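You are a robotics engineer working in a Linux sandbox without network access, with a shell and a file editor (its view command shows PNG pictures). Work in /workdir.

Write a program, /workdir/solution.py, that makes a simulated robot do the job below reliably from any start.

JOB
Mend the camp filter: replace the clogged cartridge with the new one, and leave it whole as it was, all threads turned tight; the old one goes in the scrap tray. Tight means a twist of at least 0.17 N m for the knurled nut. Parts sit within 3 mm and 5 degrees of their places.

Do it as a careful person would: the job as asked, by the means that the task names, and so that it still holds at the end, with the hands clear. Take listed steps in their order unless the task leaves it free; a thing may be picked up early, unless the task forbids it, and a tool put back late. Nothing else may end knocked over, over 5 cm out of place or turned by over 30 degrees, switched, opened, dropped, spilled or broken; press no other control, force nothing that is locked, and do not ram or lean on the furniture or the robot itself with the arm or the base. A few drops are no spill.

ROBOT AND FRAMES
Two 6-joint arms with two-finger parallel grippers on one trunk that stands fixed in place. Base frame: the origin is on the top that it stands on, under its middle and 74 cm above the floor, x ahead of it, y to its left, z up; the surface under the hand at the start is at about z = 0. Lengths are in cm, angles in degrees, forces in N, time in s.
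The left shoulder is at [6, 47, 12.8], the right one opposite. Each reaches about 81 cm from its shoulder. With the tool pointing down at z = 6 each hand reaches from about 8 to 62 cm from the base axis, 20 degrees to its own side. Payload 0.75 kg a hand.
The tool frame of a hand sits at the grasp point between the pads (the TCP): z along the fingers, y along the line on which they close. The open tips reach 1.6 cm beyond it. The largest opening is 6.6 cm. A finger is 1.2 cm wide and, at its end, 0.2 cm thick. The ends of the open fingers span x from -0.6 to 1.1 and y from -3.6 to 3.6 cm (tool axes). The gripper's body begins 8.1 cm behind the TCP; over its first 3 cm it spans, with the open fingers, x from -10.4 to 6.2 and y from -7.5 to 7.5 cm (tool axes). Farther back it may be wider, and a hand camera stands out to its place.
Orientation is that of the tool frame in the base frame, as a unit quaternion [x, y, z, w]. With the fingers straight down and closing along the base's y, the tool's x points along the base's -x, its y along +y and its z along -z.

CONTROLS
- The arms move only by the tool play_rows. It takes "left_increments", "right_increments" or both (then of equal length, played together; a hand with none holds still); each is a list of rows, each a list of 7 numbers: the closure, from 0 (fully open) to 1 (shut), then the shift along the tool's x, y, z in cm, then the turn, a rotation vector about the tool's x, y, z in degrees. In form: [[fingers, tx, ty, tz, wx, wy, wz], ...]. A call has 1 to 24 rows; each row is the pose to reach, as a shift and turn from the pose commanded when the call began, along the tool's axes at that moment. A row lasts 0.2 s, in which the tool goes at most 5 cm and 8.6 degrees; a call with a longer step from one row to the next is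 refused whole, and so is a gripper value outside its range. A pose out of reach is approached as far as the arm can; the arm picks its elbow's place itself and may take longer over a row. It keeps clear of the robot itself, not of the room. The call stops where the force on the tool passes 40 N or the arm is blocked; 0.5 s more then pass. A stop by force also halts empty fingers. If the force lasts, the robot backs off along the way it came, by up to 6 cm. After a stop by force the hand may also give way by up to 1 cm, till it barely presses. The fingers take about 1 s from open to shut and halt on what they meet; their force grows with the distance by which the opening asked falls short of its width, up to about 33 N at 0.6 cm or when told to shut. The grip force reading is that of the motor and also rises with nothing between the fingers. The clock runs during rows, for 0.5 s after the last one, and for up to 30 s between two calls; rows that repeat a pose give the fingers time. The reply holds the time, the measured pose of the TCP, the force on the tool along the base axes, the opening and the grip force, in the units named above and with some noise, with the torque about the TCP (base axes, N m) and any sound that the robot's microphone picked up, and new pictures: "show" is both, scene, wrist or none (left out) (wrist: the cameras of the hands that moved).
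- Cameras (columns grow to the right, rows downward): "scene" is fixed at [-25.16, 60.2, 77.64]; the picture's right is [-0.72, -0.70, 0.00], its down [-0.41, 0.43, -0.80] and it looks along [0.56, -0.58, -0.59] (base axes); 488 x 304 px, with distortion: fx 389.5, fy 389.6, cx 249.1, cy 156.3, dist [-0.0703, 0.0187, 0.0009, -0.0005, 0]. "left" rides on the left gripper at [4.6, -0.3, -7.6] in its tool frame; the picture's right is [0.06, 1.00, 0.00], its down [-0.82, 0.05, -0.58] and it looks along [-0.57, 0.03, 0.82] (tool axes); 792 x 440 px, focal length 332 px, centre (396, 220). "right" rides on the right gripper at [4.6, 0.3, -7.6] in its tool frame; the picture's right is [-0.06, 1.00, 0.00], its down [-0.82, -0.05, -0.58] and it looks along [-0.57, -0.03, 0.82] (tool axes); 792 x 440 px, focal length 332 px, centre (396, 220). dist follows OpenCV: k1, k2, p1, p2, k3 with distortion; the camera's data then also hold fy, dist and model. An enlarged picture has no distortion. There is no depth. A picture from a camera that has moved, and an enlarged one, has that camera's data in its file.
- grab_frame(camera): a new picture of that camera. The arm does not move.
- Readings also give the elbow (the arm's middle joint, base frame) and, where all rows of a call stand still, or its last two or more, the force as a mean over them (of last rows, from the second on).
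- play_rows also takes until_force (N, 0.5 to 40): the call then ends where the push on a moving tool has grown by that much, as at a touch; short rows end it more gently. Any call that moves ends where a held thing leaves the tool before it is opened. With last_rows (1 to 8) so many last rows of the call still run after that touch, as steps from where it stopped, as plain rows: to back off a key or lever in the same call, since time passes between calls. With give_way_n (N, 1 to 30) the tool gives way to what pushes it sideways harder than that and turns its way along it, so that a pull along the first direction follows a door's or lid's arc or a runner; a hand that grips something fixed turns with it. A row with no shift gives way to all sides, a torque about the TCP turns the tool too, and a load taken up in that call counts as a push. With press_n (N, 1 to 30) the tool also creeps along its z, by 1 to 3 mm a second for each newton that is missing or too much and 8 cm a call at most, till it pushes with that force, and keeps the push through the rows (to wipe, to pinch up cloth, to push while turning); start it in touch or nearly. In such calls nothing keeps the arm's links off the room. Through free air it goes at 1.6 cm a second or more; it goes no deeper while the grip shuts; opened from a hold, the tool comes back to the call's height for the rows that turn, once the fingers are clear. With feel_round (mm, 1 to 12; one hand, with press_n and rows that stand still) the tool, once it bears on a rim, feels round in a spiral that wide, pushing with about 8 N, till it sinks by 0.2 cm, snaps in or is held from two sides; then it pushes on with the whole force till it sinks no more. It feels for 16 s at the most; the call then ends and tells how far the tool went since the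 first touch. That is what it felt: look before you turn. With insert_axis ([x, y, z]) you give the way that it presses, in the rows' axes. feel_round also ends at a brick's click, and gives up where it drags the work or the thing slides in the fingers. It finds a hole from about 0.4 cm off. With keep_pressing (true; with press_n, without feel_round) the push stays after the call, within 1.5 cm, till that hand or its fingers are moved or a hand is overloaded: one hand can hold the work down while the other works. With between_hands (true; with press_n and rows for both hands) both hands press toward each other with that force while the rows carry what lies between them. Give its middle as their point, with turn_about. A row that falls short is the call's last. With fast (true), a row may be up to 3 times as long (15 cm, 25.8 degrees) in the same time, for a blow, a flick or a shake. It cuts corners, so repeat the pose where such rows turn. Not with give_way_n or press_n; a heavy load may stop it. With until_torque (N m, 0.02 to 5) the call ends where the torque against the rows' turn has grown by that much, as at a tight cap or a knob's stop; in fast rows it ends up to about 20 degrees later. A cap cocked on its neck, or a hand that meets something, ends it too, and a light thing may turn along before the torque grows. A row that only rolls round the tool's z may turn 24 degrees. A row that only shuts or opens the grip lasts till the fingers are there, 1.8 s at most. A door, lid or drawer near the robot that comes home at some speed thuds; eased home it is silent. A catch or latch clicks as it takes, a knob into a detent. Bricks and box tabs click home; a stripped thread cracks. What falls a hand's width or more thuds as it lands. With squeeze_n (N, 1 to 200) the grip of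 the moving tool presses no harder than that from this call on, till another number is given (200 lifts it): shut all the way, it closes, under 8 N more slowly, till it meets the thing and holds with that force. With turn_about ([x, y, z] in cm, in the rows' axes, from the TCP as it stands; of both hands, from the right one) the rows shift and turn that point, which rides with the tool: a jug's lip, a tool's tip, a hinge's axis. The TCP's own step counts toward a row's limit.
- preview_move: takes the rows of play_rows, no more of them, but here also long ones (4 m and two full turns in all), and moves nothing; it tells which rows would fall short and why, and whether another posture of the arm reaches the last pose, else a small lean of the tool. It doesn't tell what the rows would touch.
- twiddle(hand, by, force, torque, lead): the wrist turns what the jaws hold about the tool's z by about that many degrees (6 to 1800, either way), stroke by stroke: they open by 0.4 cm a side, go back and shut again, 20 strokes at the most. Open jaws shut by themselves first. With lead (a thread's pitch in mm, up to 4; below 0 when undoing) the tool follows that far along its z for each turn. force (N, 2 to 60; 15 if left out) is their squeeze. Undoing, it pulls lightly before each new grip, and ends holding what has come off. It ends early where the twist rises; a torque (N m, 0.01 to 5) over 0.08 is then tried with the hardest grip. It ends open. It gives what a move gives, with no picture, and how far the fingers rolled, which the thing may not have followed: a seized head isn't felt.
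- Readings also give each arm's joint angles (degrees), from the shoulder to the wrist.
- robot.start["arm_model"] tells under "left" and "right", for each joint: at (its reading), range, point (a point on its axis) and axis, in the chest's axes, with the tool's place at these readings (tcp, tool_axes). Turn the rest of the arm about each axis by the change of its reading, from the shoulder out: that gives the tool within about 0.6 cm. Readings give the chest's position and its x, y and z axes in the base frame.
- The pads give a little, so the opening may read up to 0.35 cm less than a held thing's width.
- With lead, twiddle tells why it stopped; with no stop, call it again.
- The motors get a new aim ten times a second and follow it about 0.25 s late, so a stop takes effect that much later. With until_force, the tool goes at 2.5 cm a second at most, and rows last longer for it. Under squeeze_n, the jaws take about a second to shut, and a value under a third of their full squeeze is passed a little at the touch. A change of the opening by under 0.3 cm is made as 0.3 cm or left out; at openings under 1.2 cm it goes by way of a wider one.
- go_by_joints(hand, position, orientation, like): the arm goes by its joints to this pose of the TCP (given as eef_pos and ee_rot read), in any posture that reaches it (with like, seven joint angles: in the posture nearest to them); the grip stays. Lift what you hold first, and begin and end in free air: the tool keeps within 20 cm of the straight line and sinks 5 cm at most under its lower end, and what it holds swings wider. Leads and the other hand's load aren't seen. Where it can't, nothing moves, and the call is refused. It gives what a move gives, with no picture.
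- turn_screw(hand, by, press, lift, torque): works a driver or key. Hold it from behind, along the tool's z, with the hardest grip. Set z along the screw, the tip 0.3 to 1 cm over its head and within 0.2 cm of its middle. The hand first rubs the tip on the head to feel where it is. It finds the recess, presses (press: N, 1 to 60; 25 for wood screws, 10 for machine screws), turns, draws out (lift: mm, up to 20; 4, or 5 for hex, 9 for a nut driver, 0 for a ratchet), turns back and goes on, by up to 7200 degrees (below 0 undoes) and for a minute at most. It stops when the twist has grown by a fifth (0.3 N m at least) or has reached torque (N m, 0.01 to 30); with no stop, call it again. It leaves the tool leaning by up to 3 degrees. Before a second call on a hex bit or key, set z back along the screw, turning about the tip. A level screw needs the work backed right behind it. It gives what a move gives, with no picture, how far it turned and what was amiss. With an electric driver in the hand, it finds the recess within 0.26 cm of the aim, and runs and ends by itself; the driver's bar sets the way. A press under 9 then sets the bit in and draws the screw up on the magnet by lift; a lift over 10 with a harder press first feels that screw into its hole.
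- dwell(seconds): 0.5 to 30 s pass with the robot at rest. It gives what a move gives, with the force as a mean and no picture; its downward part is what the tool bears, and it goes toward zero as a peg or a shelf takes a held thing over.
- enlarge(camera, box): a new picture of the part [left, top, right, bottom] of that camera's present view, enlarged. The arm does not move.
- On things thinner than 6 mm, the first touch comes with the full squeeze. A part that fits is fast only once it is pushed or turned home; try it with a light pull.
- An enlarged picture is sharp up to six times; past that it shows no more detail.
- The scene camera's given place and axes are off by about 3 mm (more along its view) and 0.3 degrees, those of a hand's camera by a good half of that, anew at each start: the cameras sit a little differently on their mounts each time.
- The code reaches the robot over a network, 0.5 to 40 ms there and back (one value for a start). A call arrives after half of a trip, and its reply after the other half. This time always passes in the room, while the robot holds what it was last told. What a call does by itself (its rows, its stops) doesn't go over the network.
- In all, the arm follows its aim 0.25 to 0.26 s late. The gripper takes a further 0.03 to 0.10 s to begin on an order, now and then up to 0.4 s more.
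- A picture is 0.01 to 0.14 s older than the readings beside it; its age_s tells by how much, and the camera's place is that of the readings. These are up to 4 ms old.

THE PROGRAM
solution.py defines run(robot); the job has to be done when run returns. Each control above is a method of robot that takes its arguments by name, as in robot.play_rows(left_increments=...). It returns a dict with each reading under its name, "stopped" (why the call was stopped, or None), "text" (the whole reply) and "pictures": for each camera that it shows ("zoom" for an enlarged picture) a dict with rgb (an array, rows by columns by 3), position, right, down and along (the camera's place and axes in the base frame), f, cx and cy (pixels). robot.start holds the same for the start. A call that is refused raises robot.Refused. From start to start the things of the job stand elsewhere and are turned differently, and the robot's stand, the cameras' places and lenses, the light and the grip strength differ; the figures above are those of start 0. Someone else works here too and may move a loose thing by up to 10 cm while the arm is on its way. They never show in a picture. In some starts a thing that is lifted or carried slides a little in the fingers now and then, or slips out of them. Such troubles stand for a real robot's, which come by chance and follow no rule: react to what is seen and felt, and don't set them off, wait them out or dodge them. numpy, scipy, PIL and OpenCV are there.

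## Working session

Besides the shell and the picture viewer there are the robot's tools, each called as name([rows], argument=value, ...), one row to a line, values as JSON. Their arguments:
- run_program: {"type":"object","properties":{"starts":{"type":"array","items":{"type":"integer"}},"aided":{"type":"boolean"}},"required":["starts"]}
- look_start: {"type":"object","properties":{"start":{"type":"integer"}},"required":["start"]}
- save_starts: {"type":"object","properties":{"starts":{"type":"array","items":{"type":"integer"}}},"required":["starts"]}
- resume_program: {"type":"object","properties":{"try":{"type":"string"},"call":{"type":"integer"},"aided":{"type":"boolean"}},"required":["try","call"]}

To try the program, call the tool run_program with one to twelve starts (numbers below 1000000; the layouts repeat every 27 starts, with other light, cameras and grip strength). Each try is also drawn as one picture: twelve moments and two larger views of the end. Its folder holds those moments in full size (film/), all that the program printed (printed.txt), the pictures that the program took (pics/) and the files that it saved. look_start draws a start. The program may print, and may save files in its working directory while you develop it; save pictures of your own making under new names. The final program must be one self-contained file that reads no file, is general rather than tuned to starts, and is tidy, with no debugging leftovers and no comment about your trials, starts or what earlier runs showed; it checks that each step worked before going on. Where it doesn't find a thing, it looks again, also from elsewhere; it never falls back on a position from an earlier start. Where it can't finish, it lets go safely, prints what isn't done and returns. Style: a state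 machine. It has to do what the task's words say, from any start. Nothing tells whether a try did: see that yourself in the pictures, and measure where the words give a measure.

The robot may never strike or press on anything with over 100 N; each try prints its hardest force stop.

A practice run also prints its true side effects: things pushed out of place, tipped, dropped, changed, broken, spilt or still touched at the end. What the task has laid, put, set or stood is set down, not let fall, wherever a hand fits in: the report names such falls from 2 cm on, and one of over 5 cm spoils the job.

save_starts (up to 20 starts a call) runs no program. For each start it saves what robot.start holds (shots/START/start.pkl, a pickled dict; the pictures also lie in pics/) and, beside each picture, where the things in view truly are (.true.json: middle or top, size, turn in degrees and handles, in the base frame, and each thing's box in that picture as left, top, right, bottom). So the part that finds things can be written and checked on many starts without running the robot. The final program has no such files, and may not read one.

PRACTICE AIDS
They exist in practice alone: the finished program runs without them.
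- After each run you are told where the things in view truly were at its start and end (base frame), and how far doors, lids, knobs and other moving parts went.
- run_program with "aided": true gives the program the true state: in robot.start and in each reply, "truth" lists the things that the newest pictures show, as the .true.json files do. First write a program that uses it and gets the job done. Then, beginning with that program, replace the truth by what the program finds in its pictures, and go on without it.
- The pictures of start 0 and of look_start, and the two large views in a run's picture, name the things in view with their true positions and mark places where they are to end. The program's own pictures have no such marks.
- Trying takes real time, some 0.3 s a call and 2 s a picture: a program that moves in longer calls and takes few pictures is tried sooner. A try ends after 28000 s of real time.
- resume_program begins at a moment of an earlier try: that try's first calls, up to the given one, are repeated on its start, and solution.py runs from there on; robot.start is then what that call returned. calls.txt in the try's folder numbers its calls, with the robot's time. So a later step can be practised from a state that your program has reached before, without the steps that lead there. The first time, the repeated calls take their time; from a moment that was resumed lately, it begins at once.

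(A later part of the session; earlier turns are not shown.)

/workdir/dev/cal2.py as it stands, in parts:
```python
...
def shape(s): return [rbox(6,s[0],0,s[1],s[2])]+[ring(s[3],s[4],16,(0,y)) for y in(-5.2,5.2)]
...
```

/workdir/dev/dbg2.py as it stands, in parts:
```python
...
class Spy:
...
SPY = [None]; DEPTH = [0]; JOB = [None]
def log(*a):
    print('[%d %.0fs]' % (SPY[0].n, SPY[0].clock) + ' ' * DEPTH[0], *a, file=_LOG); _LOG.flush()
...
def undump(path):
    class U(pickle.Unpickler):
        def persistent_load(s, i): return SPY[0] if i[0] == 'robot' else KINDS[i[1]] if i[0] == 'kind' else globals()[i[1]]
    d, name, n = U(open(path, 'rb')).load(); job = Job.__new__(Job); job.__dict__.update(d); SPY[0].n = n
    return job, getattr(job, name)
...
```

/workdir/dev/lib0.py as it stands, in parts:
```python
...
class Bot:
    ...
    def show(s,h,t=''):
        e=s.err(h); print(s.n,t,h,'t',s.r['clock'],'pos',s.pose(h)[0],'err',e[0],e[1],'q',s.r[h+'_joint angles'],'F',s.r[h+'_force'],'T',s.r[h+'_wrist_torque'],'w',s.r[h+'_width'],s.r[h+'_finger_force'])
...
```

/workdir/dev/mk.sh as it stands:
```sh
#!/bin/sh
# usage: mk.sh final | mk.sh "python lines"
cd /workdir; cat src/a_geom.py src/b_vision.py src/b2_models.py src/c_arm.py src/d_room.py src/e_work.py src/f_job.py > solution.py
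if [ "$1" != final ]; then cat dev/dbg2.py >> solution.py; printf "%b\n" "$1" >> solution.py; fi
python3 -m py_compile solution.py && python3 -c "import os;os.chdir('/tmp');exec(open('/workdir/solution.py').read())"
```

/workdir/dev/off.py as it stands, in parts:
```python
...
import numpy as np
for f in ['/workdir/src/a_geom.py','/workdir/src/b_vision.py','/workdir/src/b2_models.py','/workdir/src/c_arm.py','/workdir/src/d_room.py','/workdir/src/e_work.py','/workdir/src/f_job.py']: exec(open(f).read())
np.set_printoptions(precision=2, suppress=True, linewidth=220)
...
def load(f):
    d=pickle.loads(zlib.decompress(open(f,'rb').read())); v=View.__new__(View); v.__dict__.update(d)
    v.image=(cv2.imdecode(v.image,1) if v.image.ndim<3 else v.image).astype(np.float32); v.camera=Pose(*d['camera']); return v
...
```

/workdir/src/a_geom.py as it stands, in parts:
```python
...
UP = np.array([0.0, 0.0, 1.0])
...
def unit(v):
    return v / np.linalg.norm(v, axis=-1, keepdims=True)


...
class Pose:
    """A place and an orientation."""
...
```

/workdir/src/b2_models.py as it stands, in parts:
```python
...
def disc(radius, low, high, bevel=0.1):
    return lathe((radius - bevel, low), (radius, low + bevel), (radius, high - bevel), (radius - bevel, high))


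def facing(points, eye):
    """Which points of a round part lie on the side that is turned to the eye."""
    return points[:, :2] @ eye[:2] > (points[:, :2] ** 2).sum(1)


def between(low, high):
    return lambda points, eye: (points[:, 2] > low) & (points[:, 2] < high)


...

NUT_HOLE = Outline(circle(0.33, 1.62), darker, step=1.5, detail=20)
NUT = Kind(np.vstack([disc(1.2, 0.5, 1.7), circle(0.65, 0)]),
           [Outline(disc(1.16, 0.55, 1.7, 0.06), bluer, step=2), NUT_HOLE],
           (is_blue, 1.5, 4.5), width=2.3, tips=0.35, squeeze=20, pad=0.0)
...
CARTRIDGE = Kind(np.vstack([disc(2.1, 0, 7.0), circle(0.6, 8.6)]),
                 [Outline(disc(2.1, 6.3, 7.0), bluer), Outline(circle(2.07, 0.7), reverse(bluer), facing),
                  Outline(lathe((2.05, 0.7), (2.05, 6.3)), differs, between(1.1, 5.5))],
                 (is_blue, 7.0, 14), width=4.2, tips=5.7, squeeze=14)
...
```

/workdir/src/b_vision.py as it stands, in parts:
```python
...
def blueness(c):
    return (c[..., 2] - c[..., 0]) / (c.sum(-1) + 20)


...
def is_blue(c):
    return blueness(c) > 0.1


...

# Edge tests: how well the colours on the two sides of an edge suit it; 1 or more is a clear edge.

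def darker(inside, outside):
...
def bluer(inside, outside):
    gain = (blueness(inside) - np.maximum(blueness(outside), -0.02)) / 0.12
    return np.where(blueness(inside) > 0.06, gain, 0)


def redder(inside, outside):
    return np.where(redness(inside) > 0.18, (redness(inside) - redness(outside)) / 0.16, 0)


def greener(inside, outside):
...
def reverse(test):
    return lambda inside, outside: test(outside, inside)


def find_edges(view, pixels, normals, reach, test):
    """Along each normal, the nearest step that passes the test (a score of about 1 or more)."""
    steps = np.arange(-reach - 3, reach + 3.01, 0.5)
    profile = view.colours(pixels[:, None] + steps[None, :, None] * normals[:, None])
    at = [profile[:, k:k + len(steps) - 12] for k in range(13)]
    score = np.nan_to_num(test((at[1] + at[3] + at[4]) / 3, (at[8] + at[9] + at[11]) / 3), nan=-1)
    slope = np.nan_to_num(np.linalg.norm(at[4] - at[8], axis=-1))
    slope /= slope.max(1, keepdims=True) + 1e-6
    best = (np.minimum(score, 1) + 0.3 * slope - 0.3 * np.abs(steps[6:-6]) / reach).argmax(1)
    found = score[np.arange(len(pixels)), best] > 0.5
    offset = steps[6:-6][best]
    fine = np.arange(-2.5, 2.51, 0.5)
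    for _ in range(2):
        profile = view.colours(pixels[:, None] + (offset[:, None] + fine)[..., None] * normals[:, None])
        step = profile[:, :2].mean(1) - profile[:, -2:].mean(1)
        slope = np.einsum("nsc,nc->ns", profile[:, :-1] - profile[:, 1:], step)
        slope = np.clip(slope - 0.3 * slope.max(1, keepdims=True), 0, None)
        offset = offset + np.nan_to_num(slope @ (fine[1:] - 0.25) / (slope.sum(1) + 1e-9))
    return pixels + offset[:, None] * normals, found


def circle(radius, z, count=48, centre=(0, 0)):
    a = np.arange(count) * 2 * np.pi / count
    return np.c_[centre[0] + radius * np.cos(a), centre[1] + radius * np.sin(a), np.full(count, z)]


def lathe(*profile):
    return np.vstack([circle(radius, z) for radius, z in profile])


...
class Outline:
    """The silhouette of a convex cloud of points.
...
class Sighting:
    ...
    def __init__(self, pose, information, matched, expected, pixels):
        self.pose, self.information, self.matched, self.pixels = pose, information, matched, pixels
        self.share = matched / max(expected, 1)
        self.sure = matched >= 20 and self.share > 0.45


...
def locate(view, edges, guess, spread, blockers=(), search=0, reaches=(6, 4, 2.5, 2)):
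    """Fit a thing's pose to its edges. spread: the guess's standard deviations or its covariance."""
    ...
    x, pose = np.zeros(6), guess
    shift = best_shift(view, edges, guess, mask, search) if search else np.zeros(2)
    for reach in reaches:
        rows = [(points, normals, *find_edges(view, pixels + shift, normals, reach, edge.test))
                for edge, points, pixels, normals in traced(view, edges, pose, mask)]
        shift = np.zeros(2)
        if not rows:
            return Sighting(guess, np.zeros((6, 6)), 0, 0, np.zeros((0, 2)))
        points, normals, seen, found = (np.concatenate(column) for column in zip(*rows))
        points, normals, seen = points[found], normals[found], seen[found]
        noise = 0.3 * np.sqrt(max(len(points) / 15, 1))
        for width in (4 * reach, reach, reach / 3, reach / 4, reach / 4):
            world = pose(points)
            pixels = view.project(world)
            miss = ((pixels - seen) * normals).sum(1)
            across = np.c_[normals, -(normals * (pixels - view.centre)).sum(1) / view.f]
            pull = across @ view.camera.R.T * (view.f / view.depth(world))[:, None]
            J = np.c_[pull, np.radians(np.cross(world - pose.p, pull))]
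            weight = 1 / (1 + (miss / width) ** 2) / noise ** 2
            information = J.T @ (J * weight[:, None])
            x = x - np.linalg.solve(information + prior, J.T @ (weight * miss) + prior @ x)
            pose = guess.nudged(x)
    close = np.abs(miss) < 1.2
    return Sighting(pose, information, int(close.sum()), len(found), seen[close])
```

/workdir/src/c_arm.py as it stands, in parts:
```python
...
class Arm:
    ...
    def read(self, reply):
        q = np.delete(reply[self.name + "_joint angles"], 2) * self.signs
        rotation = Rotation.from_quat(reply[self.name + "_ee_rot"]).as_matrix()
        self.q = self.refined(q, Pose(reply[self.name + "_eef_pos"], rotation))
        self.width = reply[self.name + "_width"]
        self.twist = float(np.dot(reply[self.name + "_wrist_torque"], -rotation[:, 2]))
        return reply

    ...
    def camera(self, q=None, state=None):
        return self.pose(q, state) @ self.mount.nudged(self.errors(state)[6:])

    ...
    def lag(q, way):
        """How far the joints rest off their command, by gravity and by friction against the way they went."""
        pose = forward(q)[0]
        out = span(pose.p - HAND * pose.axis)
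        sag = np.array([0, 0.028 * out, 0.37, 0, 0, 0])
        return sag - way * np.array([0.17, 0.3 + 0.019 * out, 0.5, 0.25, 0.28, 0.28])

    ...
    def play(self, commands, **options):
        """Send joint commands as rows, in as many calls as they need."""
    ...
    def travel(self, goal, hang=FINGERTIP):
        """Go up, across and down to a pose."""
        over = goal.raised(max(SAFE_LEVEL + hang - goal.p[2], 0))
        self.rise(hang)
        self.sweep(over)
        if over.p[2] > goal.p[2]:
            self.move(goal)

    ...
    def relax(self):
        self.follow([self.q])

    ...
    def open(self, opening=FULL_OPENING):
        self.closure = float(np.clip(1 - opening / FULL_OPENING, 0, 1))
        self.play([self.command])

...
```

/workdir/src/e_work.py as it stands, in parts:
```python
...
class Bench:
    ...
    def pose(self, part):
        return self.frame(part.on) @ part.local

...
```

View /workdir/pics/m.png

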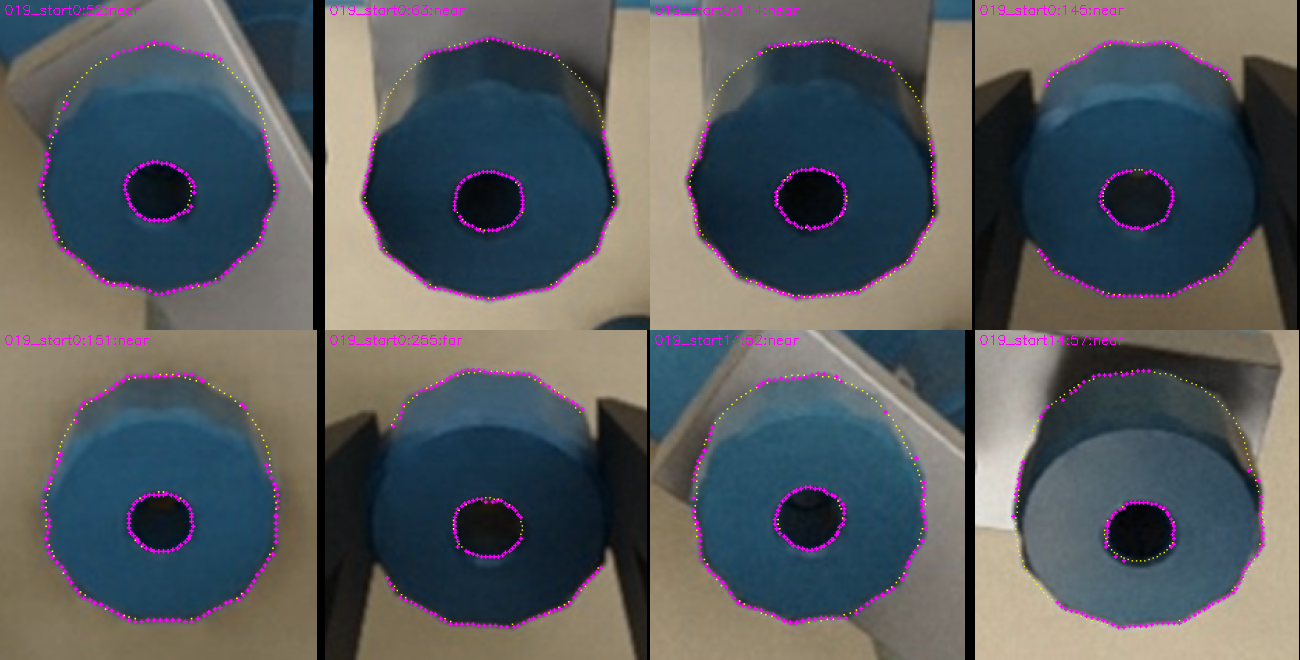

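```bash
cd /workdir && python3 - <<'E'
import re
p='src/b_vision.py'; s=open(p).read()
s=s.replace('''# Edge tests: how well the colours on the two sides of an edge suit it; 1 or more is a clear edge.
''','''# Edge tests: how well the colours on the two sides of an edge suit it.
# 1 or more is a clear edge; nan means that no edge could be seen against this background.
''')
s=s.replace('''    gain = (blueness(inside) - np.maximum(blueness(outside), -0.02)) / 0.12
    return np.where(blueness(inside) > 0.06, gain, 0)
''','''    gain = (blueness(inside) - np.maximum(blueness(outside), -0.02)) / 0.12
    return np.where(blueness(inside) > 0.06, np.where(is_blue(outside), np.nan, gain), 0)


def warmer(inside, outside):
    gain = np.log((inside[..., 0] + 10) / (outside[..., 0] + 10)) / 0.5 + (blueness(outside) - blueness(inside)) / 0.2
    return np.where(blueness(inside) < -0.015, gain, 0)
''')
s=s.replace('''    """Along each normal, the nearest step that passes the test (a score of about 1 or more)."""''','''    """Along each normal, the nearest step that passes the test; whether there is one; whether one should show."""''')
s=s.replace('''    score = np.nan_to_num(test((at[1] + at[3] + at[4]) / 3, (at[8] + at[9] + at[11]) / 3), nan=-1)
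''','''    score = test((at[1] + at[3] + at[4]) / 3, (at[8] + at[9] + at[11]) / 3)
    blind, score = np.isnan(score[:, score.shape[1] // 2]), np.nan_to_num(score, nan=-1)
''')
s=s.replace("    return pixels + offset[:, None] * normals, found\n","    return pixels + offset[:, None] * normals, found, found | ~blind\n")
s=s.replace("points, normals, seen, found = (np.concatenate","points, normals, seen, found, due = (np.concatenate")
s=s.replace("int(close.sum()), len(found), seen[close])","int(close.sum()), int(due.sum()), seen[close])")
s=s.replace('''        self.pose, self.information, self.matched, self.pixels = pose, information, matched, pixels
        self.share = matched / max(expected, 1)''','''        self.pose, self.information, self.matched, self.pixels = pose, information, matched, pixels
        self.expected, self.share = expected, matched / max(expected, 1)''')
open(p,'w').write(s)
p='src/b2_models.py'; s=open(p).read()
s=s.replace('''def between(low, high):''','''def averted(points, eye):
    return ~facing(points, eye)


def between(low, high):''')
s=s.replace('''                 [Outline(disc(2.1, 6.3, 7.0), bluer), Outline(circle(2.07, 0.7), reverse(bluer), facing),
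                  Outline(lathe((2.05, 0.7), (2.05, 6.3)), differs, between(1.1, 5.5))],''','''                 [Outline(disc(2.1, 6.3, 7.0), bluer, averted), Outline(circle(2.08, 6.3), reverse(warmer), facing),
                  Outline(circle(2.05, 0.7), warmer, facing),
                  Outline(lathe((2.05, 0.7), (2.05, 6.3)), differs, between(1.1, 5.5))],''')
open(p,'w').write(s)
E
python3 dev/ov.py 3 400 019_start20:54:new 019_start20:56:new 019_start20:67:new 019_start4:54:new 019_start4:56:new 019_start4:66:new 019_start4:50:new 019_start20:50:new 019_start0:367:clog
cat > dev/p2.py <<'E'
exec(open('/workdir/dev/ov.py').read().split("if __name__")[0])
V=[]
for f in sorted(glob.glob('/workdir/runs/019_start[01]*/v*_r.pkl')):
    v=load(f)
    if int(f[-10:-6])<56 or int(f[-10:-6])%2: continue
    for k in ('near nut','far nut'):
        on,p,R=v.parts[k]
        if on=='filter' and np.linalg.norm(p-v.camera.p)<12: V.append((v,Pose(p,R)))
print(len(V))
for r in (1.16,1.19,1.21):
  for h,hz in ((0.33,1.62),(0.35,1.65),(0.37,1.7)):
    E=[Outline(disc(r,0.55,1.7,0.06),bluer,step=2),Outline(circle(h,hz),darker,step=1.5)]
    out=[]
    for v,P in V:
        row=[]
        for e in (E,E[:1],E[1:]):
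            s=locate(v,e,P,[.5,.5,.5,.05,.05,.05],search=10); row+=list((s.pose.p-P.p)@np.c_[unit(P.p+UP-v.camera.p),v.camera.R[:,0],np.cross(unit(P.p+UP-v.camera.p),v.camera.R[:,0])])+[s.share]
        out.append(row)
    print(r,h,np.mean(out,0),np.std(out,0)[:3])
E
python3 dev/p2.py
```

```text
019_start20:54:new [ 0.04 -0.17  0.63  1.72  1.37  0.55] 189 0.98
019_start20:56:new [-0.15  0.15 -0.01  1.95  1.63 -0.01] 216 0.96
019_start20:67:new [ 0.04  0.05  0.01  2.36 -0.71  0.  ] 155 0.87
019_start4:54:new [ 0.19 -0.06  0.16 -0.04 -0.71  0.06] 182 0.98
019_start4:56:new [ 0.1   0.    0.03 -0.03 -0.72 -0.06] 214 0.97
019_start4:66:new [ 0.11  0.05 -0.02  0.46 -0.58 -0.91] 175 0.98
019_start4:50:new [ 0.06  0.13 -0.09  1.07 -0.22 -0.2 ] 82 0.94
019_start20:50:new [-0.08  0.62  0.67  1.89  0.65 -0.14] 83 0.92
019_start0:367:clog [-0.09 -0.02  0.94  1.44 -1.22 -0.76] 85 0.77
25
1.16 0.33 [-0.21  0.03 -0.05  0.49 -0.2   0.04 -0.06  0.45 -0.24  0.02 -0.05  0.7 ] [0.15 0.05 0.05]
1.16 0.35 [-0.2   0.03 -0.06  0.48 -0.2   0.04 -0.06  0.45  0.15  0.02 -0.05  0.7 ] [0.14 0.05 0.05]
1.16 0.37 [-0.19  0.03 -0.06  0.42 -0.2   0.04 -0.06  0.45  0.54  0.03 -0.05  0.7 ] [0.14 0.05 0.05]
1.19 0.33 [-0.08  0.03 -0.05  0.49 -0.05  0.04 -0.06  0.45 -0.24  0.02 -0.05  0.7 ] [0.08 0.05 0.04]
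1.19 0.35 [-0.06  0.03 -0.06  0.49 -0.05  0.04 -0.06  0.45  0.15  0.02 -0.05  0.7 ] [0.08 0.05 0.05]
1.19 0.37 [-0.05  0.03 -0.06  0.44 -0.05  0.04 -0.06  0.45  0.54  0.03 -0.05  0.7 ] [0.08 0.05 0.05]
1.21 0.33 [ 0.02  0.03 -0.05  0.49  0.02  0.04 -0.06  0.46 -0.24  0.02 -0.05  0.7 ] [0.06 0.05 0.04]
1.21 0.35 [ 0.03  0.03 -0.05  0.5   0.02  0.04 -0.06  0.46  0.15  0.02 -0.05  0.7 ] [0.07 0.05 0.05]
1.21 0.37 [ 0.04  0.03 -0.06  0.45  0.02  0.04 -0.06  0.46  0.54  0.03 -0.05  0.7 ] [0.07 0.05 0.05]
```

View /workdir/pics/m.png

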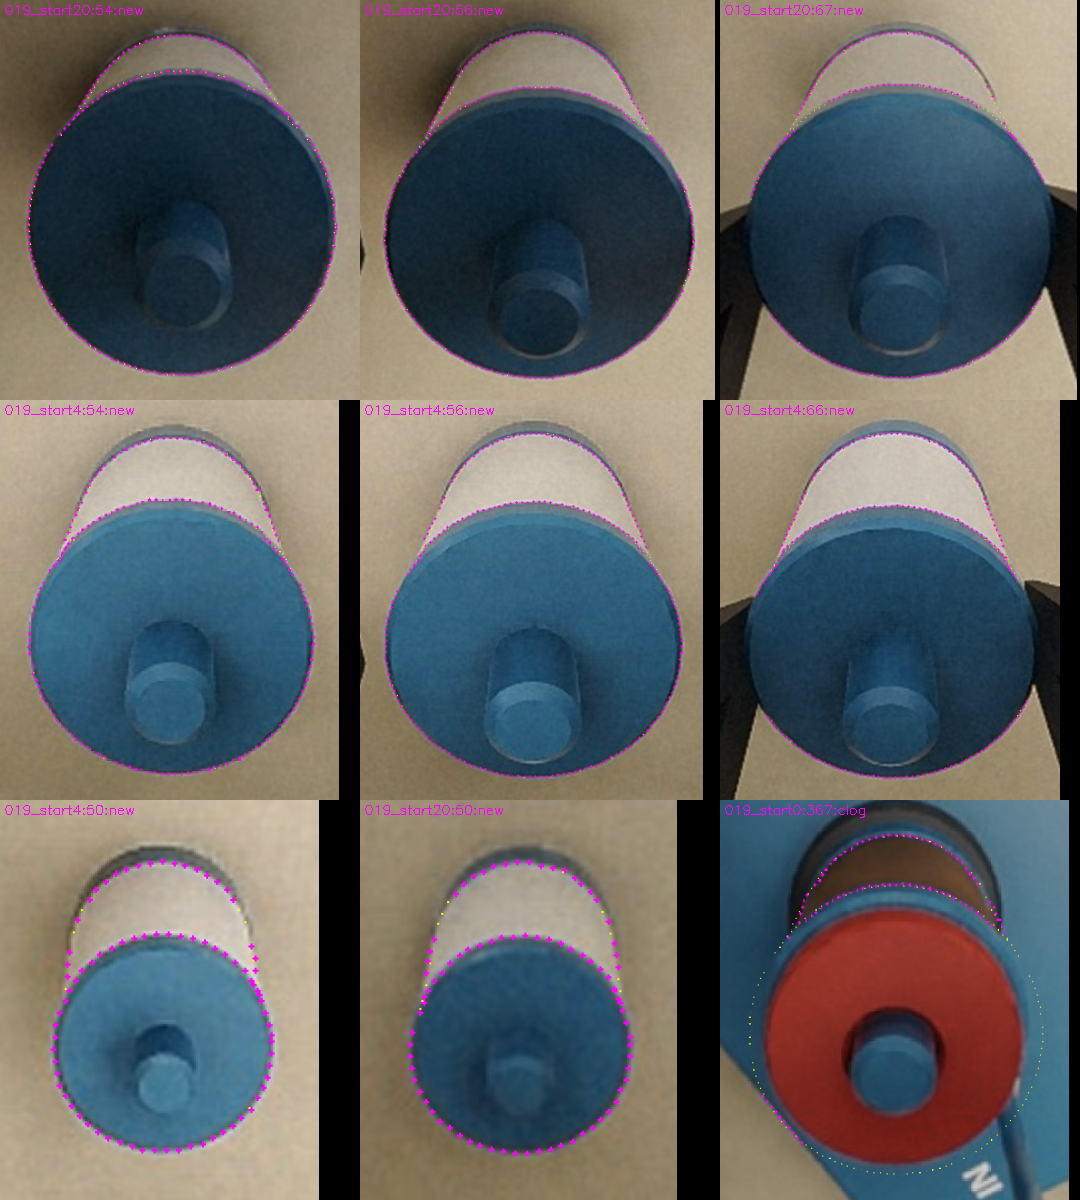

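```bash
cd /workdir && tail -40 runs/020_start4/solution.py; cut -c1-200 runs/020_start4/log.txt | head -120
```

```text
            if isinstance(o, type) and o.__name__ in ('Arm', 'Belief', 'Part', 'Pose'): return ('class', o.__name__)
    with open('s%04d_%s.pk' % (SPY[0].n, state.__name__), 'wb') as f: P(f).dump((job.__dict__, state.__name__, SPY[0].n))
def undump(path):
    class U(pickle.Unpickler):
        def persistent_load(s, i): return SPY[0] if i[0] == 'robot' else KINDS[i[1]] if i[0] == 'kind' else globals()[i[1]]
    d, name, n = U(open(path, 'rb')).load(); job = Job.__new__(Job); job.__dict__.update(d); SPY[0].n = n
    return job, getattr(job, name)
_step = Job.step
def step(job, state):
    dump(job, state); log('== STATE', state.__name__, time.strftime('%H:%M:%S'))
    if state.__name__ == STOP_AT: return None
    return _step(job, state)
Job.step = step
RESUME = None; STOP_AT = None
def run(robot):
    SPY[0] = Spy(robot)
    try:
        if RESUME:
            job, state = undump('/workdir/runs/' + RESUME); JOB[0] = job
            job.run(state)
        else:
            JOB[0] = Job(SPY[0]); JOB[0].run()
    except Exception:
        log(traceback.format_exc()); print(traceback.format_exc().split('\n')[-2])
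    print('calls', SPY[0].n, 'clock', SPY[0].clock)

def run(robot):
    SPY[0]=Spy(robot); job,state=undump('/workdir/runs/019_start4/s0072_draw_near.pk'); JOB[0]=job; a=job.arm
    g=job.belief.filter().raised(17)@YOKE.grasp(6); a.open(4.1); a.travel(g.raised(2))
    a.move(g,speed=.6)
    for k in range(3):
        log('q',a.q,'want',a.reach(g)-a.q,'lag',a.q-a.command,a.pose().to(g),F(a)); a.follow([a.reach(g)])
    a.look(); a.move(g.raised(5)); a.sweep(a.out(40,44,22)); a.relax(); q0=a.q.copy(); c0=a.command.copy()
    st=np.array([.05,.3,.12,.08,.08,.08]); k=0
    for d in [1]*10+[-1]*16+[1]*14:
        k+=d; a.play([c0+st*k]); log('ramp',k,(a.q-q0)/st,'lag',a.q-a.command)
    rng=np.random.default_rng(0)
    for i in range(24):
        d=rng.choice([-1,1],6)*rng.choice([.1,.2,.4],6)*[1,0,0,1,1,1]; q=a.q.copy(); a.shortfall*=0; a.follow([q+d]); log('step',d,'err',a.q-q-d)

[77 90s] q [ 73.11  39.42  39.22  -2.57  97.19 -17.58] want [ 0.06 -0.05 -0.01  0.04 -0.08 -0.02] lag [-0.02  2.81 -0.07 -0.13  0.35  0.07] [-0.06  0.04  0.06  0.14 -0.01  0.09] F [9.2, 28.7, 8.4]
[78 91s] q [ 73.27  39.28  39.31  -2.59  96.93 -17.58] want [-0.1   0.1  -0.11  0.05  0.18 -0.02] lag [-0.06  2.7   0.75 -0.17  0.14  0.1 ] [ 0.07 -0.05 -0.04 -0.15  0.09 -0.06] F [3.0, 8.6, -2.7]
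[79 92s] q [ 73.19  39.83  38.2   -2.49  97.58 -17.68] want [-0.02 -0.46  1.01 -0.04 -0.47  0.08] lag [ 0.22  0.47  0.05 -0.11  0.2  -0.01] [-0.01 -0.13 -0.1  -0.08 -0.   -0.12] F [-3.0, -7.3, 0.3]
[85 98s] ramp 1 [-0.41 -0.04 -0.04  1.19 -0.05 -0.06] lag [-0.03  0.95  0.1  -0.09  0.11 -0.06]
[86 99s] ramp 2 [-1.08  0.   -0.25  1.02  0.63 -0.21] lag [-0.11  0.66 -0.04 -0.18  0.08 -0.15]
[87 100s] ramp 3 [-0.18  0.04  2.21  1.13 -0.54  0.04] lag [-0.11  0.37  0.13 -0.25 -0.09 -0.21]
[88 100s] ramp 4 [0.32 0.59 2.5  4.62 1.11 1.07] lag [-0.14  0.24  0.05 -0.05 -0.04 -0.21]
[89 101s] ramp 5 [2.14 0.93 4.45 5.04 0.23 1.53] lag [-0.1   0.04  0.16 -0.1  -0.19 -0.25]
[90 102s] ramp 6 [3.92 1.69 6.36 4.68 0.49 3.62] lag [-0.06 -0.03  0.27 -0.21 -0.25 -0.17]
[91 102s] ramp 7 [4.75 3.13 7.81 8.76 0.64 3.5 ] lag [-0.07  0.1   0.32  0.04 -0.32 -0.26]
[92 103s] ramp 8 [4.4  3.96 8.01 8.68 0.88 3.28] lag [-0.14  0.05  0.23 -0.05 -0.38 -0.35]
[93 104s] ramp 9 [6.67 5.48 8.28 8.73 2.71 4.64] lag [-0.07  0.2   0.14 -0.12 -0.31 -0.33]
[94 105s] ramp 10 [ 8.47  6.6   8.13  8.88  4.43 12.18] lag [-0.03  0.24  0.   -0.19 -0.25  0.2 ]
[95 105s] ramp 9 [8.32 7.06 8.54 9.   6.76 7.76] lag [ 0.01  0.68  0.17 -0.1   0.01 -0.08]
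[96 106s] ramp 8 [ 6.96  7.19  8.01 10.4   7.12  6.03] lag [-0.01  1.02  0.23  0.09  0.12 -0.13]
[97 107s] ramp 7 [6.91 7.24 8.03 9.6  5.5  6.06] lag [ 0.04  1.33  0.35  0.11  0.07 -0.05]
[98 108s] ramp 6 [6.91 7.13 8.19 9.61 5.35 6.05] lag [0.09 1.6  0.49 0.19 0.14 0.03]
[99 108s] ramp 5 [5.67 7.07 7.86 9.46 5.34 6.39] lag [0.08 1.88 0.57 0.25 0.22 0.13]
[100 109s] ramp 4 [4.69 6.92 7.99 5.68 3.12 6.16] lag [0.08 2.14 0.7  0.03 0.12 0.2 ]
[101 110s] ramp 3 [5.5  6.95 5.24 5.14 4.   6.25] lag [0.17 2.45 0.49 0.07 0.27 0.28]
[102 110s] ramp 2 [4.76 5.92 4.47 2.59 3.09 5.99] lag [ 0.18  2.44  0.52 -0.06  0.28  0.34]
[103 111s] ramp 1 [3.63 5.02 3.56 2.45 2.93 5.32] lag [0.18 2.47 0.53 0.01 0.35 0.37]
[104 112s] ramp 0 [2.42 4.15 2.24 0.07 2.54 0.94] lag [ 0.17  2.5   0.49 -0.1   0.4   0.1 ]
[105 113s] ramp -1 [ 0.63  3.56  0.54 -0.29  0.77 -0.3 ] lag [ 0.13  2.63  0.41 -0.05  0.33  0.08]
[106 113s] ramp -2 [-0.64  2.09 -0.38 -1.37  0.8  -1.51] lag [ 0.11  2.49  0.42 -0.05  0.42  0.06]
[107 114s] ramp -3 [-2.39  1.61 -2.12 -1.42  0.79 -2.16] lag [0.07 2.64 0.33 0.02 0.5  0.09]
[108 115s] ramp -4 [-2.26  0.31 -3.05 -4.08 -0.75 -2.26] lag [ 0.13  2.55  0.34 -0.11  0.45  0.16]
[109 116s] ramp -5 [-7.13 -0.53 -4.01 -2.69 -0.8  -4.96] lag [-0.06  2.6   0.35  0.08  0.53  0.03]
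[110 116s] ramp -6 [-7.92 -1.44 -5.37 -3.81 -0.79 -4.77] lag [-0.05  2.63  0.3   0.07  0.61  0.12]
[111 117s] ramp -5 [-7.42 -1.67 -5.58 -3.83 -4.78 -5.09] lag [-0.08  2.26  0.16 -0.01  0.21  0.02]
[112 118s] ramp -4 [-5.62 -1.68 -5.59 -3.73 -4.36 -3.91] lag [-0.04  1.95  0.03 -0.08  0.16  0.03]
[113 118s] ramp -3 [-5.15 -1.73 -4.77 -2.31 -4.71 -3.73] lag [-0.06  1.64  0.01 -0.05  0.06 -0.04]
[114 119s] ramp -2 [-5.37 -1.71 -3.49 -1.18 -4.14 -3.74] lag [-0.12  1.35  0.05 -0.04  0.02 -0.12]
[115 120s] ramp -1 [-5.29 -1.78 -2.68 -1.45 -3.83 -3.72] lag [-0.17  1.03  0.02 -0.14 -0.03 -0.19]
[116 121s] ramp 0 [-2.05 -1.74 -0.52 -1.77 -4.21 -2.63] lag [-0.06  0.74  0.16 -0.24 -0.14 -0.19]
[117 121s] ramp 1 [ 0.54 -1.75  2.25 -1.25 -4.3  -1.17] lag [ 0.02  0.43  0.38 -0.28 -0.23 -0.15]
[118 122s] ramp 2 [ 0.44 -0.95  2.12  2.38  1.74 -1.15] lag [-0.03  0.37  0.24 -0.07  0.17 -0.23]
[119 123s] ramp 3 [ 0.36 -0.38  2.23  2.54  1.72 -1.13] lag [-0.09  0.24  0.13 -0.14  0.09 -0.31]
[120 124s] ramp 4 [ 2.42  0.51  2.    2.08  3.16 -0.03] lag [-0.03  0.21 -0.01 -0.26  0.13 -0.3 ]
[121 124s] ramp 5 [2.15 1.52 2.79 6.13 2.96 0.07] lag [-0.1   0.21 -0.04 -0.01  0.03 -0.37]
[122 125s] ramp 6 [2.07 2.07 3.97 7.17 3.48 0.1 ] lag [-0.15  0.08 -0.02 -0.01 -0.01 -0.45]
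[123 126s] ramp 7 [4.53 4.38 4.39 7.21 6.42 7.83] lag [-0.08  0.47 -0.09 -0.09  0.15  0.09]
[124 127s] ramp 8 [5.08 4.61 5.16 7.05 6.32 8.79] lag [-0.1   0.24 -0.11 -0.18  0.06  0.09]
[125 127s] step [ 0.1  0.   0.  -0.4 -0.2 -0.4] err [ 0.01  0.02 -0.15 -0.18  0.21 -0.18]
[126 128s] step [0.2 0.  0.  0.4 0.4 0.1] err [-0.04  0.   -0.    0.08 -0.06 -0.13]
[127 129s] step [-0.4  0.   0.  -0.4  0.1  0.2] err [-0.04 -0.02 -0.   -0.23  0.12  0.01]
[128 130s] step [-0.1 -0.  -0.  -0.4 -0.2 -0.2] err [-0.08 -0.    0.01 -0.07 -0.21  0.  ]
[129 130s] step [-0.4  0.   0.  -0.4 -0.4  0.2] err [-0.03 -0.01 -0.02  0.01  0.29  0.05]
[130 131s] step [ 0.2  0.   0.  -0.2  0.2 -0.1] err [-0.05 -0.   -0.03 -0.02 -0.03  0.03]
[131 132s] step [-0.2 -0.   0.   0.2 -0.1  0.1] err [ 0.12  0.02 -0.06  0.04  0.24 -0.01]
[132 132s] step [ 0.1  0.   0.  -0.1  0.4 -0.2] err [-0.04 -0.02 -0.02  0.07 -0.21  0.04]
[133 133s] step [-0.1 -0.  -0.   0.4 -0.1  0.1] err [ 0.11  0.    0.02 -0.17  0.21 -0.03]
[134 134s] step [ 0.4 -0.   0.  -0.1  0.4 -0.1] err [-0.1  -0.01 -0.01 -0.03  0.4  -0.29]
[135 135s] step [ 0.2 -0.   0.  -0.1  0.4 -0.4] err [ 0.01 -0.01  0.01 -0.1  -0.3  -0.07]
[136 135s] step [ 0.2 -0.   0.   0.2 -0.4 -0.4] err [ 0.11  0.01 -0.01  0.04  0.28  0.  ]
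[137 136s] step [-0.1 -0.  -0.   0.2 -0.2 -0.4] err [ 0.13 -0.01  0.01 -0.01 -0.09  0.1 ]
[138 137s] step [ 0.2  0.  -0.  -0.2  0.1  0.4] err [-0.03  0.   -0.    0.11  0.41  0.17]
[139 138s] step [-0.4 -0.  -0.   0.1  0.1  0.4] err [ 0.1   0.02 -0.11  0.08  0.    0.01]
[140 138s] step [ 0.1  0.   0.   0.4  0.4 -0.4] err [ 0.03 -0.01  0.    0.11  0.08 -0.12]
[141 139s] step [-0.2 -0.   0.   0.2 -0.1  0.1] err [ 0.06 -0.03  0.02  0.01 -0.18  0.01]
[142 140s] step [ 0.2  0.  -0.   0.2  0.1 -0.4] err [ 0.2   0.04 -0.01 -0.12  0.19  0.13]
[143 140s] step [ 0.2 -0.   0.   0.4 -0.1  0.1] err [ 0.21 -0.03  0.02 -0.11  0.14  0.16]
[144 141s] step [-0.1  0.  -0.   0.4  0.2  0.1] err [-0.    0.   -0.03  0.32  0.24  0.03]
[145 142s] step [ 0.1 -0.  -0.  -0.1  0.1  0.1] err [ 0.14 -0.02 -0.01 -0.01  0.31  0.1 ]
[146 143s] step [-0.4  0.  -0.  -0.2 -0.4 -0.2] err [ 0.04  0.01 -0.06  0.1   0.22 -0.12]
[147 143s] step [ 0.2  0.  -0.   0.4 -0.4 -0.2] err [ 0.13  0.03 -0.01  0.09  0.04 -0.3 ]
[148 144s] step [ 0.1  0.   0.  -0.4 -0.4  0.1] err [ 0.01 -0.06  0.03  0.04 -0.12 -0.1 ]
```

```bash
cd /workdir && python3 - <<'E'
p='src/b2_models.py'; s=open(p).read()
s=s.replace("circle(0.33, 1.62)","circle(0.34, 1.64)").replace("disc(1.16, 0.55, 1.7, 0.06)","disc(1.2, 0.55, 1.7, 0.06)")
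open(p,'w').write(s)
E
cat > dev/exp.py <<'E'
def run(robot):
    SPY[0]=Spy(robot); job,state=undump('/workdir/runs/019_start4/s0072_draw_near.pk'); JOB[0]=job; a=job.arm
    a.shortfall*=0; a.travel(a.out(40,44,22)); a.relax(); q0=a.q.copy()
    rng=np.random.default_rng(0); m=np.array([.5,0,1,1,1,1]); on=m>0
    V={'B':[-.8,0],'C':[-1.5,-.3,0],'D':[-3,-1.5,-.5,0],'E':[.9,-.7,.55,-.4,.25,-.12,0],'F':[1.2,-1.05,.9,-.8,.7,-.6,.5,-.4,.3,-.2,.1,0], 'G':[-1.2,0]}
    for k,seq in V.items():
        E=[]
        for i in range(10):
            d=rng.uniform(-.5,.5,6)*on; c=q0+d-a.lag(q0,0); c[1]=a.command[1]
            a.play([c+m*x for x in seq]); E.append(a.q-c)
        print(k,'mean',np.mean(E,0),'sd',np.std(E,0))
E
dev/mk.sh "$(cat dev/exp.py)"
```

```text
(no output)
```

resume_program(try="runs/019_start4", call=72, aided=true)

```text
start 4: the program ran to its end; ended at 178 s after 64 calls; force stops 0; side effects: none; picture: runs/021_start4/film.png
truly, at the start (base frame, cm): new cartridge middle [15.3, -13.3, 4.3], turned -98.0 degrees; carbon block middle [22.0, 5.0, 13.2], turned -90.0 degrees; strainer disc middle [22.0, 5.0, 14.5], turned -90.0 degrees; filter dome middle [22.0, 5.0, 10.0], turned -90.0 degrees; yoke bar middle [22.0, 5.0, 17.5], turned -90.0 degrees; knurled nut middle [22.0, 10.2, 18.8], turned -90.0 degrees; knurled nut middle [22.0, -0.2, 18.8], turned -90.0 degrees; clogged cartridge middle [22.0, 5.0, 8.1], turned -90.0 degrees; scrap top [23.0, 32.0, 0.4], turned -90.0 degrees; filter leaflet middle [48.8, 31.4, 13.3], turned -84.0 degrees; scrap tray middle [23.0, 32.0, 1.3], turned -90.0 degrees; filter base middle [22.0, 5.0, 9.4], turned -90.0 degrees
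truly, at the end (base frame, cm): new cartridge middle [41.7, -22.0, 4.3], turned -72.0 degrees; carbon block middle [22.0, 5.0, 13.2], turned -90.0 degrees; strainer disc middle [22.0, 5.0, 14.5], turned -90.0 degrees; filter dome middle [22.0, 5.0, 10.0], turned -90.0 degrees; yoke bar middle [22.0, 5.0, 17.5], turned -90.0 degrees; knurled nut middle [22.0, 10.2, 18.8], turned -90.0 degrees; knurled nut middle [22.0, -0.2, 18.8], turned -90.0 degrees; clogged cartridge middle [22.0, 5.0, 8.1], turned -90.0 degrees; scrap top [23.0, 32.0, 0.4], turned -90.0 degrees; filter leaflet middle [48.8, 31.4, 13.3], turned -84.0 degrees; scrap tray middle [23.0, 32.0, 1.3], turned -90.0 degrees; filter base middle [22.0, 5.0, 9.4], turned -90.0 degrees
B mean [-0.11  1.29  0.   -0.22 -0.1  -0.17] sd [0.09 0.02 0.23 0.09 0.18 0.15]
C mean [-0.14  1.22  0.03 -0.19 -0.28 -0.2 ] sd [0.09 0.02 0.18 0.09 0.19 0.13]
D mean [-0.13  1.15 -0.09 -0.25 -0.22 -0.17] sd [0.08 0.02 0.17 0.12 0.17 0.1 ]
E mean [ 0.03  1.1   0.33 -0.05  0.05 -0.02] sd [0.04 0.02 0.11 0.05 0.13 0.13]
F mean [-0.03  1.06  0.32 -0.06  0.04 -0.09] sd [0.08 0.02 0.19 0.07 0.08 0.08]
G mean [-0.17  1.02 -0.09 -0.25 -0.23 -0.19] sd [0.07 0.02 0.1  0.09 0.09 0.12]
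```

```bash
cd /workdir && for s in 0 14 4 20; do echo $s; grep -o "short .*" runs/019_start$s/log.txt | awk 'NR%4==0'; grep " nod " runs/019_start$s/log.txt | cut -c1-80; done
```

```text
0
short [-0.06  0.25 -0.15  0.03  0.15 -0.15]
short [-0.01  0.28 -0.2   0.02  0.18 -0.3 ]
short [ 0.05  0.16 -0.09 -0.01 -0.04 -0.36]
short [ 0.01  0.16 -0.   -0.01  0.   -0.35]
short [ 0.04  0.17  0.06  0.34  0.02 -0.01]
[138 170s]  nod -0.50 -> -0.39 z 20.89 F [0.9, 3.4, -4.7]
[147 184s]  nod 0.35 -> 0.12 z 1.80 F [-8.6, -7.6, 4.3]
[248 311s]  nod -0.50 -> -0.39 z 21.11 F [2.7, 6.4, -2.7]
[257 328s]  nod 0.35 -> 0.08 z 2.08 F [-4.5, -1.8, 7.5]
[282 357s]  nod 0.35 -> 0.21 z 1.91 F [-3.4, 1.3, 5.1]
[283 358s]  nod 0.35 -> 0.01 z 1.90 F [-9.6, 0.5, 7.8]
[304 390s]  nod 0.35 -> 0.34 z 14.32 F [-8.9, 2.7, -1.0]
[305 391s]  nod 0.35 -> 0.05 z 14.27 F [-10.3, 3.0, 2.0]
[329 423s]  nod 0.35 -> 0.29 z 1.96 F [-4.9, -0.5, 2.9]
[330 424s]  nod 0.35 -> 0.20 z 1.76 F [-8.0, -0.2, 4.5]
[331 425s]  nod 0.35 -> 0.01 z 1.75 F [-1.5, 0.1, 8.6]
[357 458s]  nod 0.35 -> 0.29 z 2.43 F [-3.8, 1.3, 2.9]
[358 459s]  nod 0.35 -> 0.09 z 2.34 F [-8.3, 3.8, 5.2]
14
short [ 0.06  0.08 -0.04  0.23  0.02 -0.16]
short [-0.03  0.08  0.02  0.23  0.03 -0.16]
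short [ 0.07  0.3  -0.3  -0.01  0.21 -0.25]
short [-0.04 -0.16 -0.06  0.02 -0.05  0.06]
short [ 0.11  0.27 -0.03 -0.18 -0.02 -0.13]
[136 160s]  nod -0.50 -> -0.52 z 21.12 F [7.2, 5.5, -0.5]
[144 172s]  nod 0.35 -> 0.04 z 2.01 F [-2.7, -4.6, 9.4]
[249 294s]  nod -0.50 -> -0.37 z 20.94 F [1.8, 1.5, -6.7]
[257 307s]  nod 0.35 -> -0.00 z 1.99 F [-4.0, -9.7, 5.4]
[283 337s]  nod 0.35 -> 0.32 z 2.01 F [-8.1, -2.8, 2.1]
[284 338s]  nod 0.35 -> 0.05 z 1.96 F [-8.6, -2.3, 6.6]
[309 368s]  nod 0.35 -> 0.29 z 14.44 F [-10.8, 0.9, -2.3]
[310 370s]  nod 0.35 -> 0.01 z 14.43 F [-9.2, 0.1, 7.5]
[333 397s]  nod 0.35 -> 0.32 z 1.87 F [-0.8, -7.2, 3.3]
[334 398s]  nod 0.35 -> 0.08 z 1.79 F [-1.7, -10.6, 11.6]
[360 427s]  nod 0.35 -> 0.24 z 2.53 F [-4.7, 0.8, 3.1]
[361 428s]  nod 0.35 -> 0.16 z 2.37 F [-7.8, 0.3, 3.7]
[362 430s]  nod 0.35 -> 0.03 z 2.35 F [-5.9, 0.1, 5.5]
4
[68 78s]  nod 0.35 -> 0.01 z 7.48 F [-1.1, -0.8, 6.5]
20
[69 81s]  nod 0.35 -> 0.04 z 7.67 F [-3.5, -9.9, 5.1]
```

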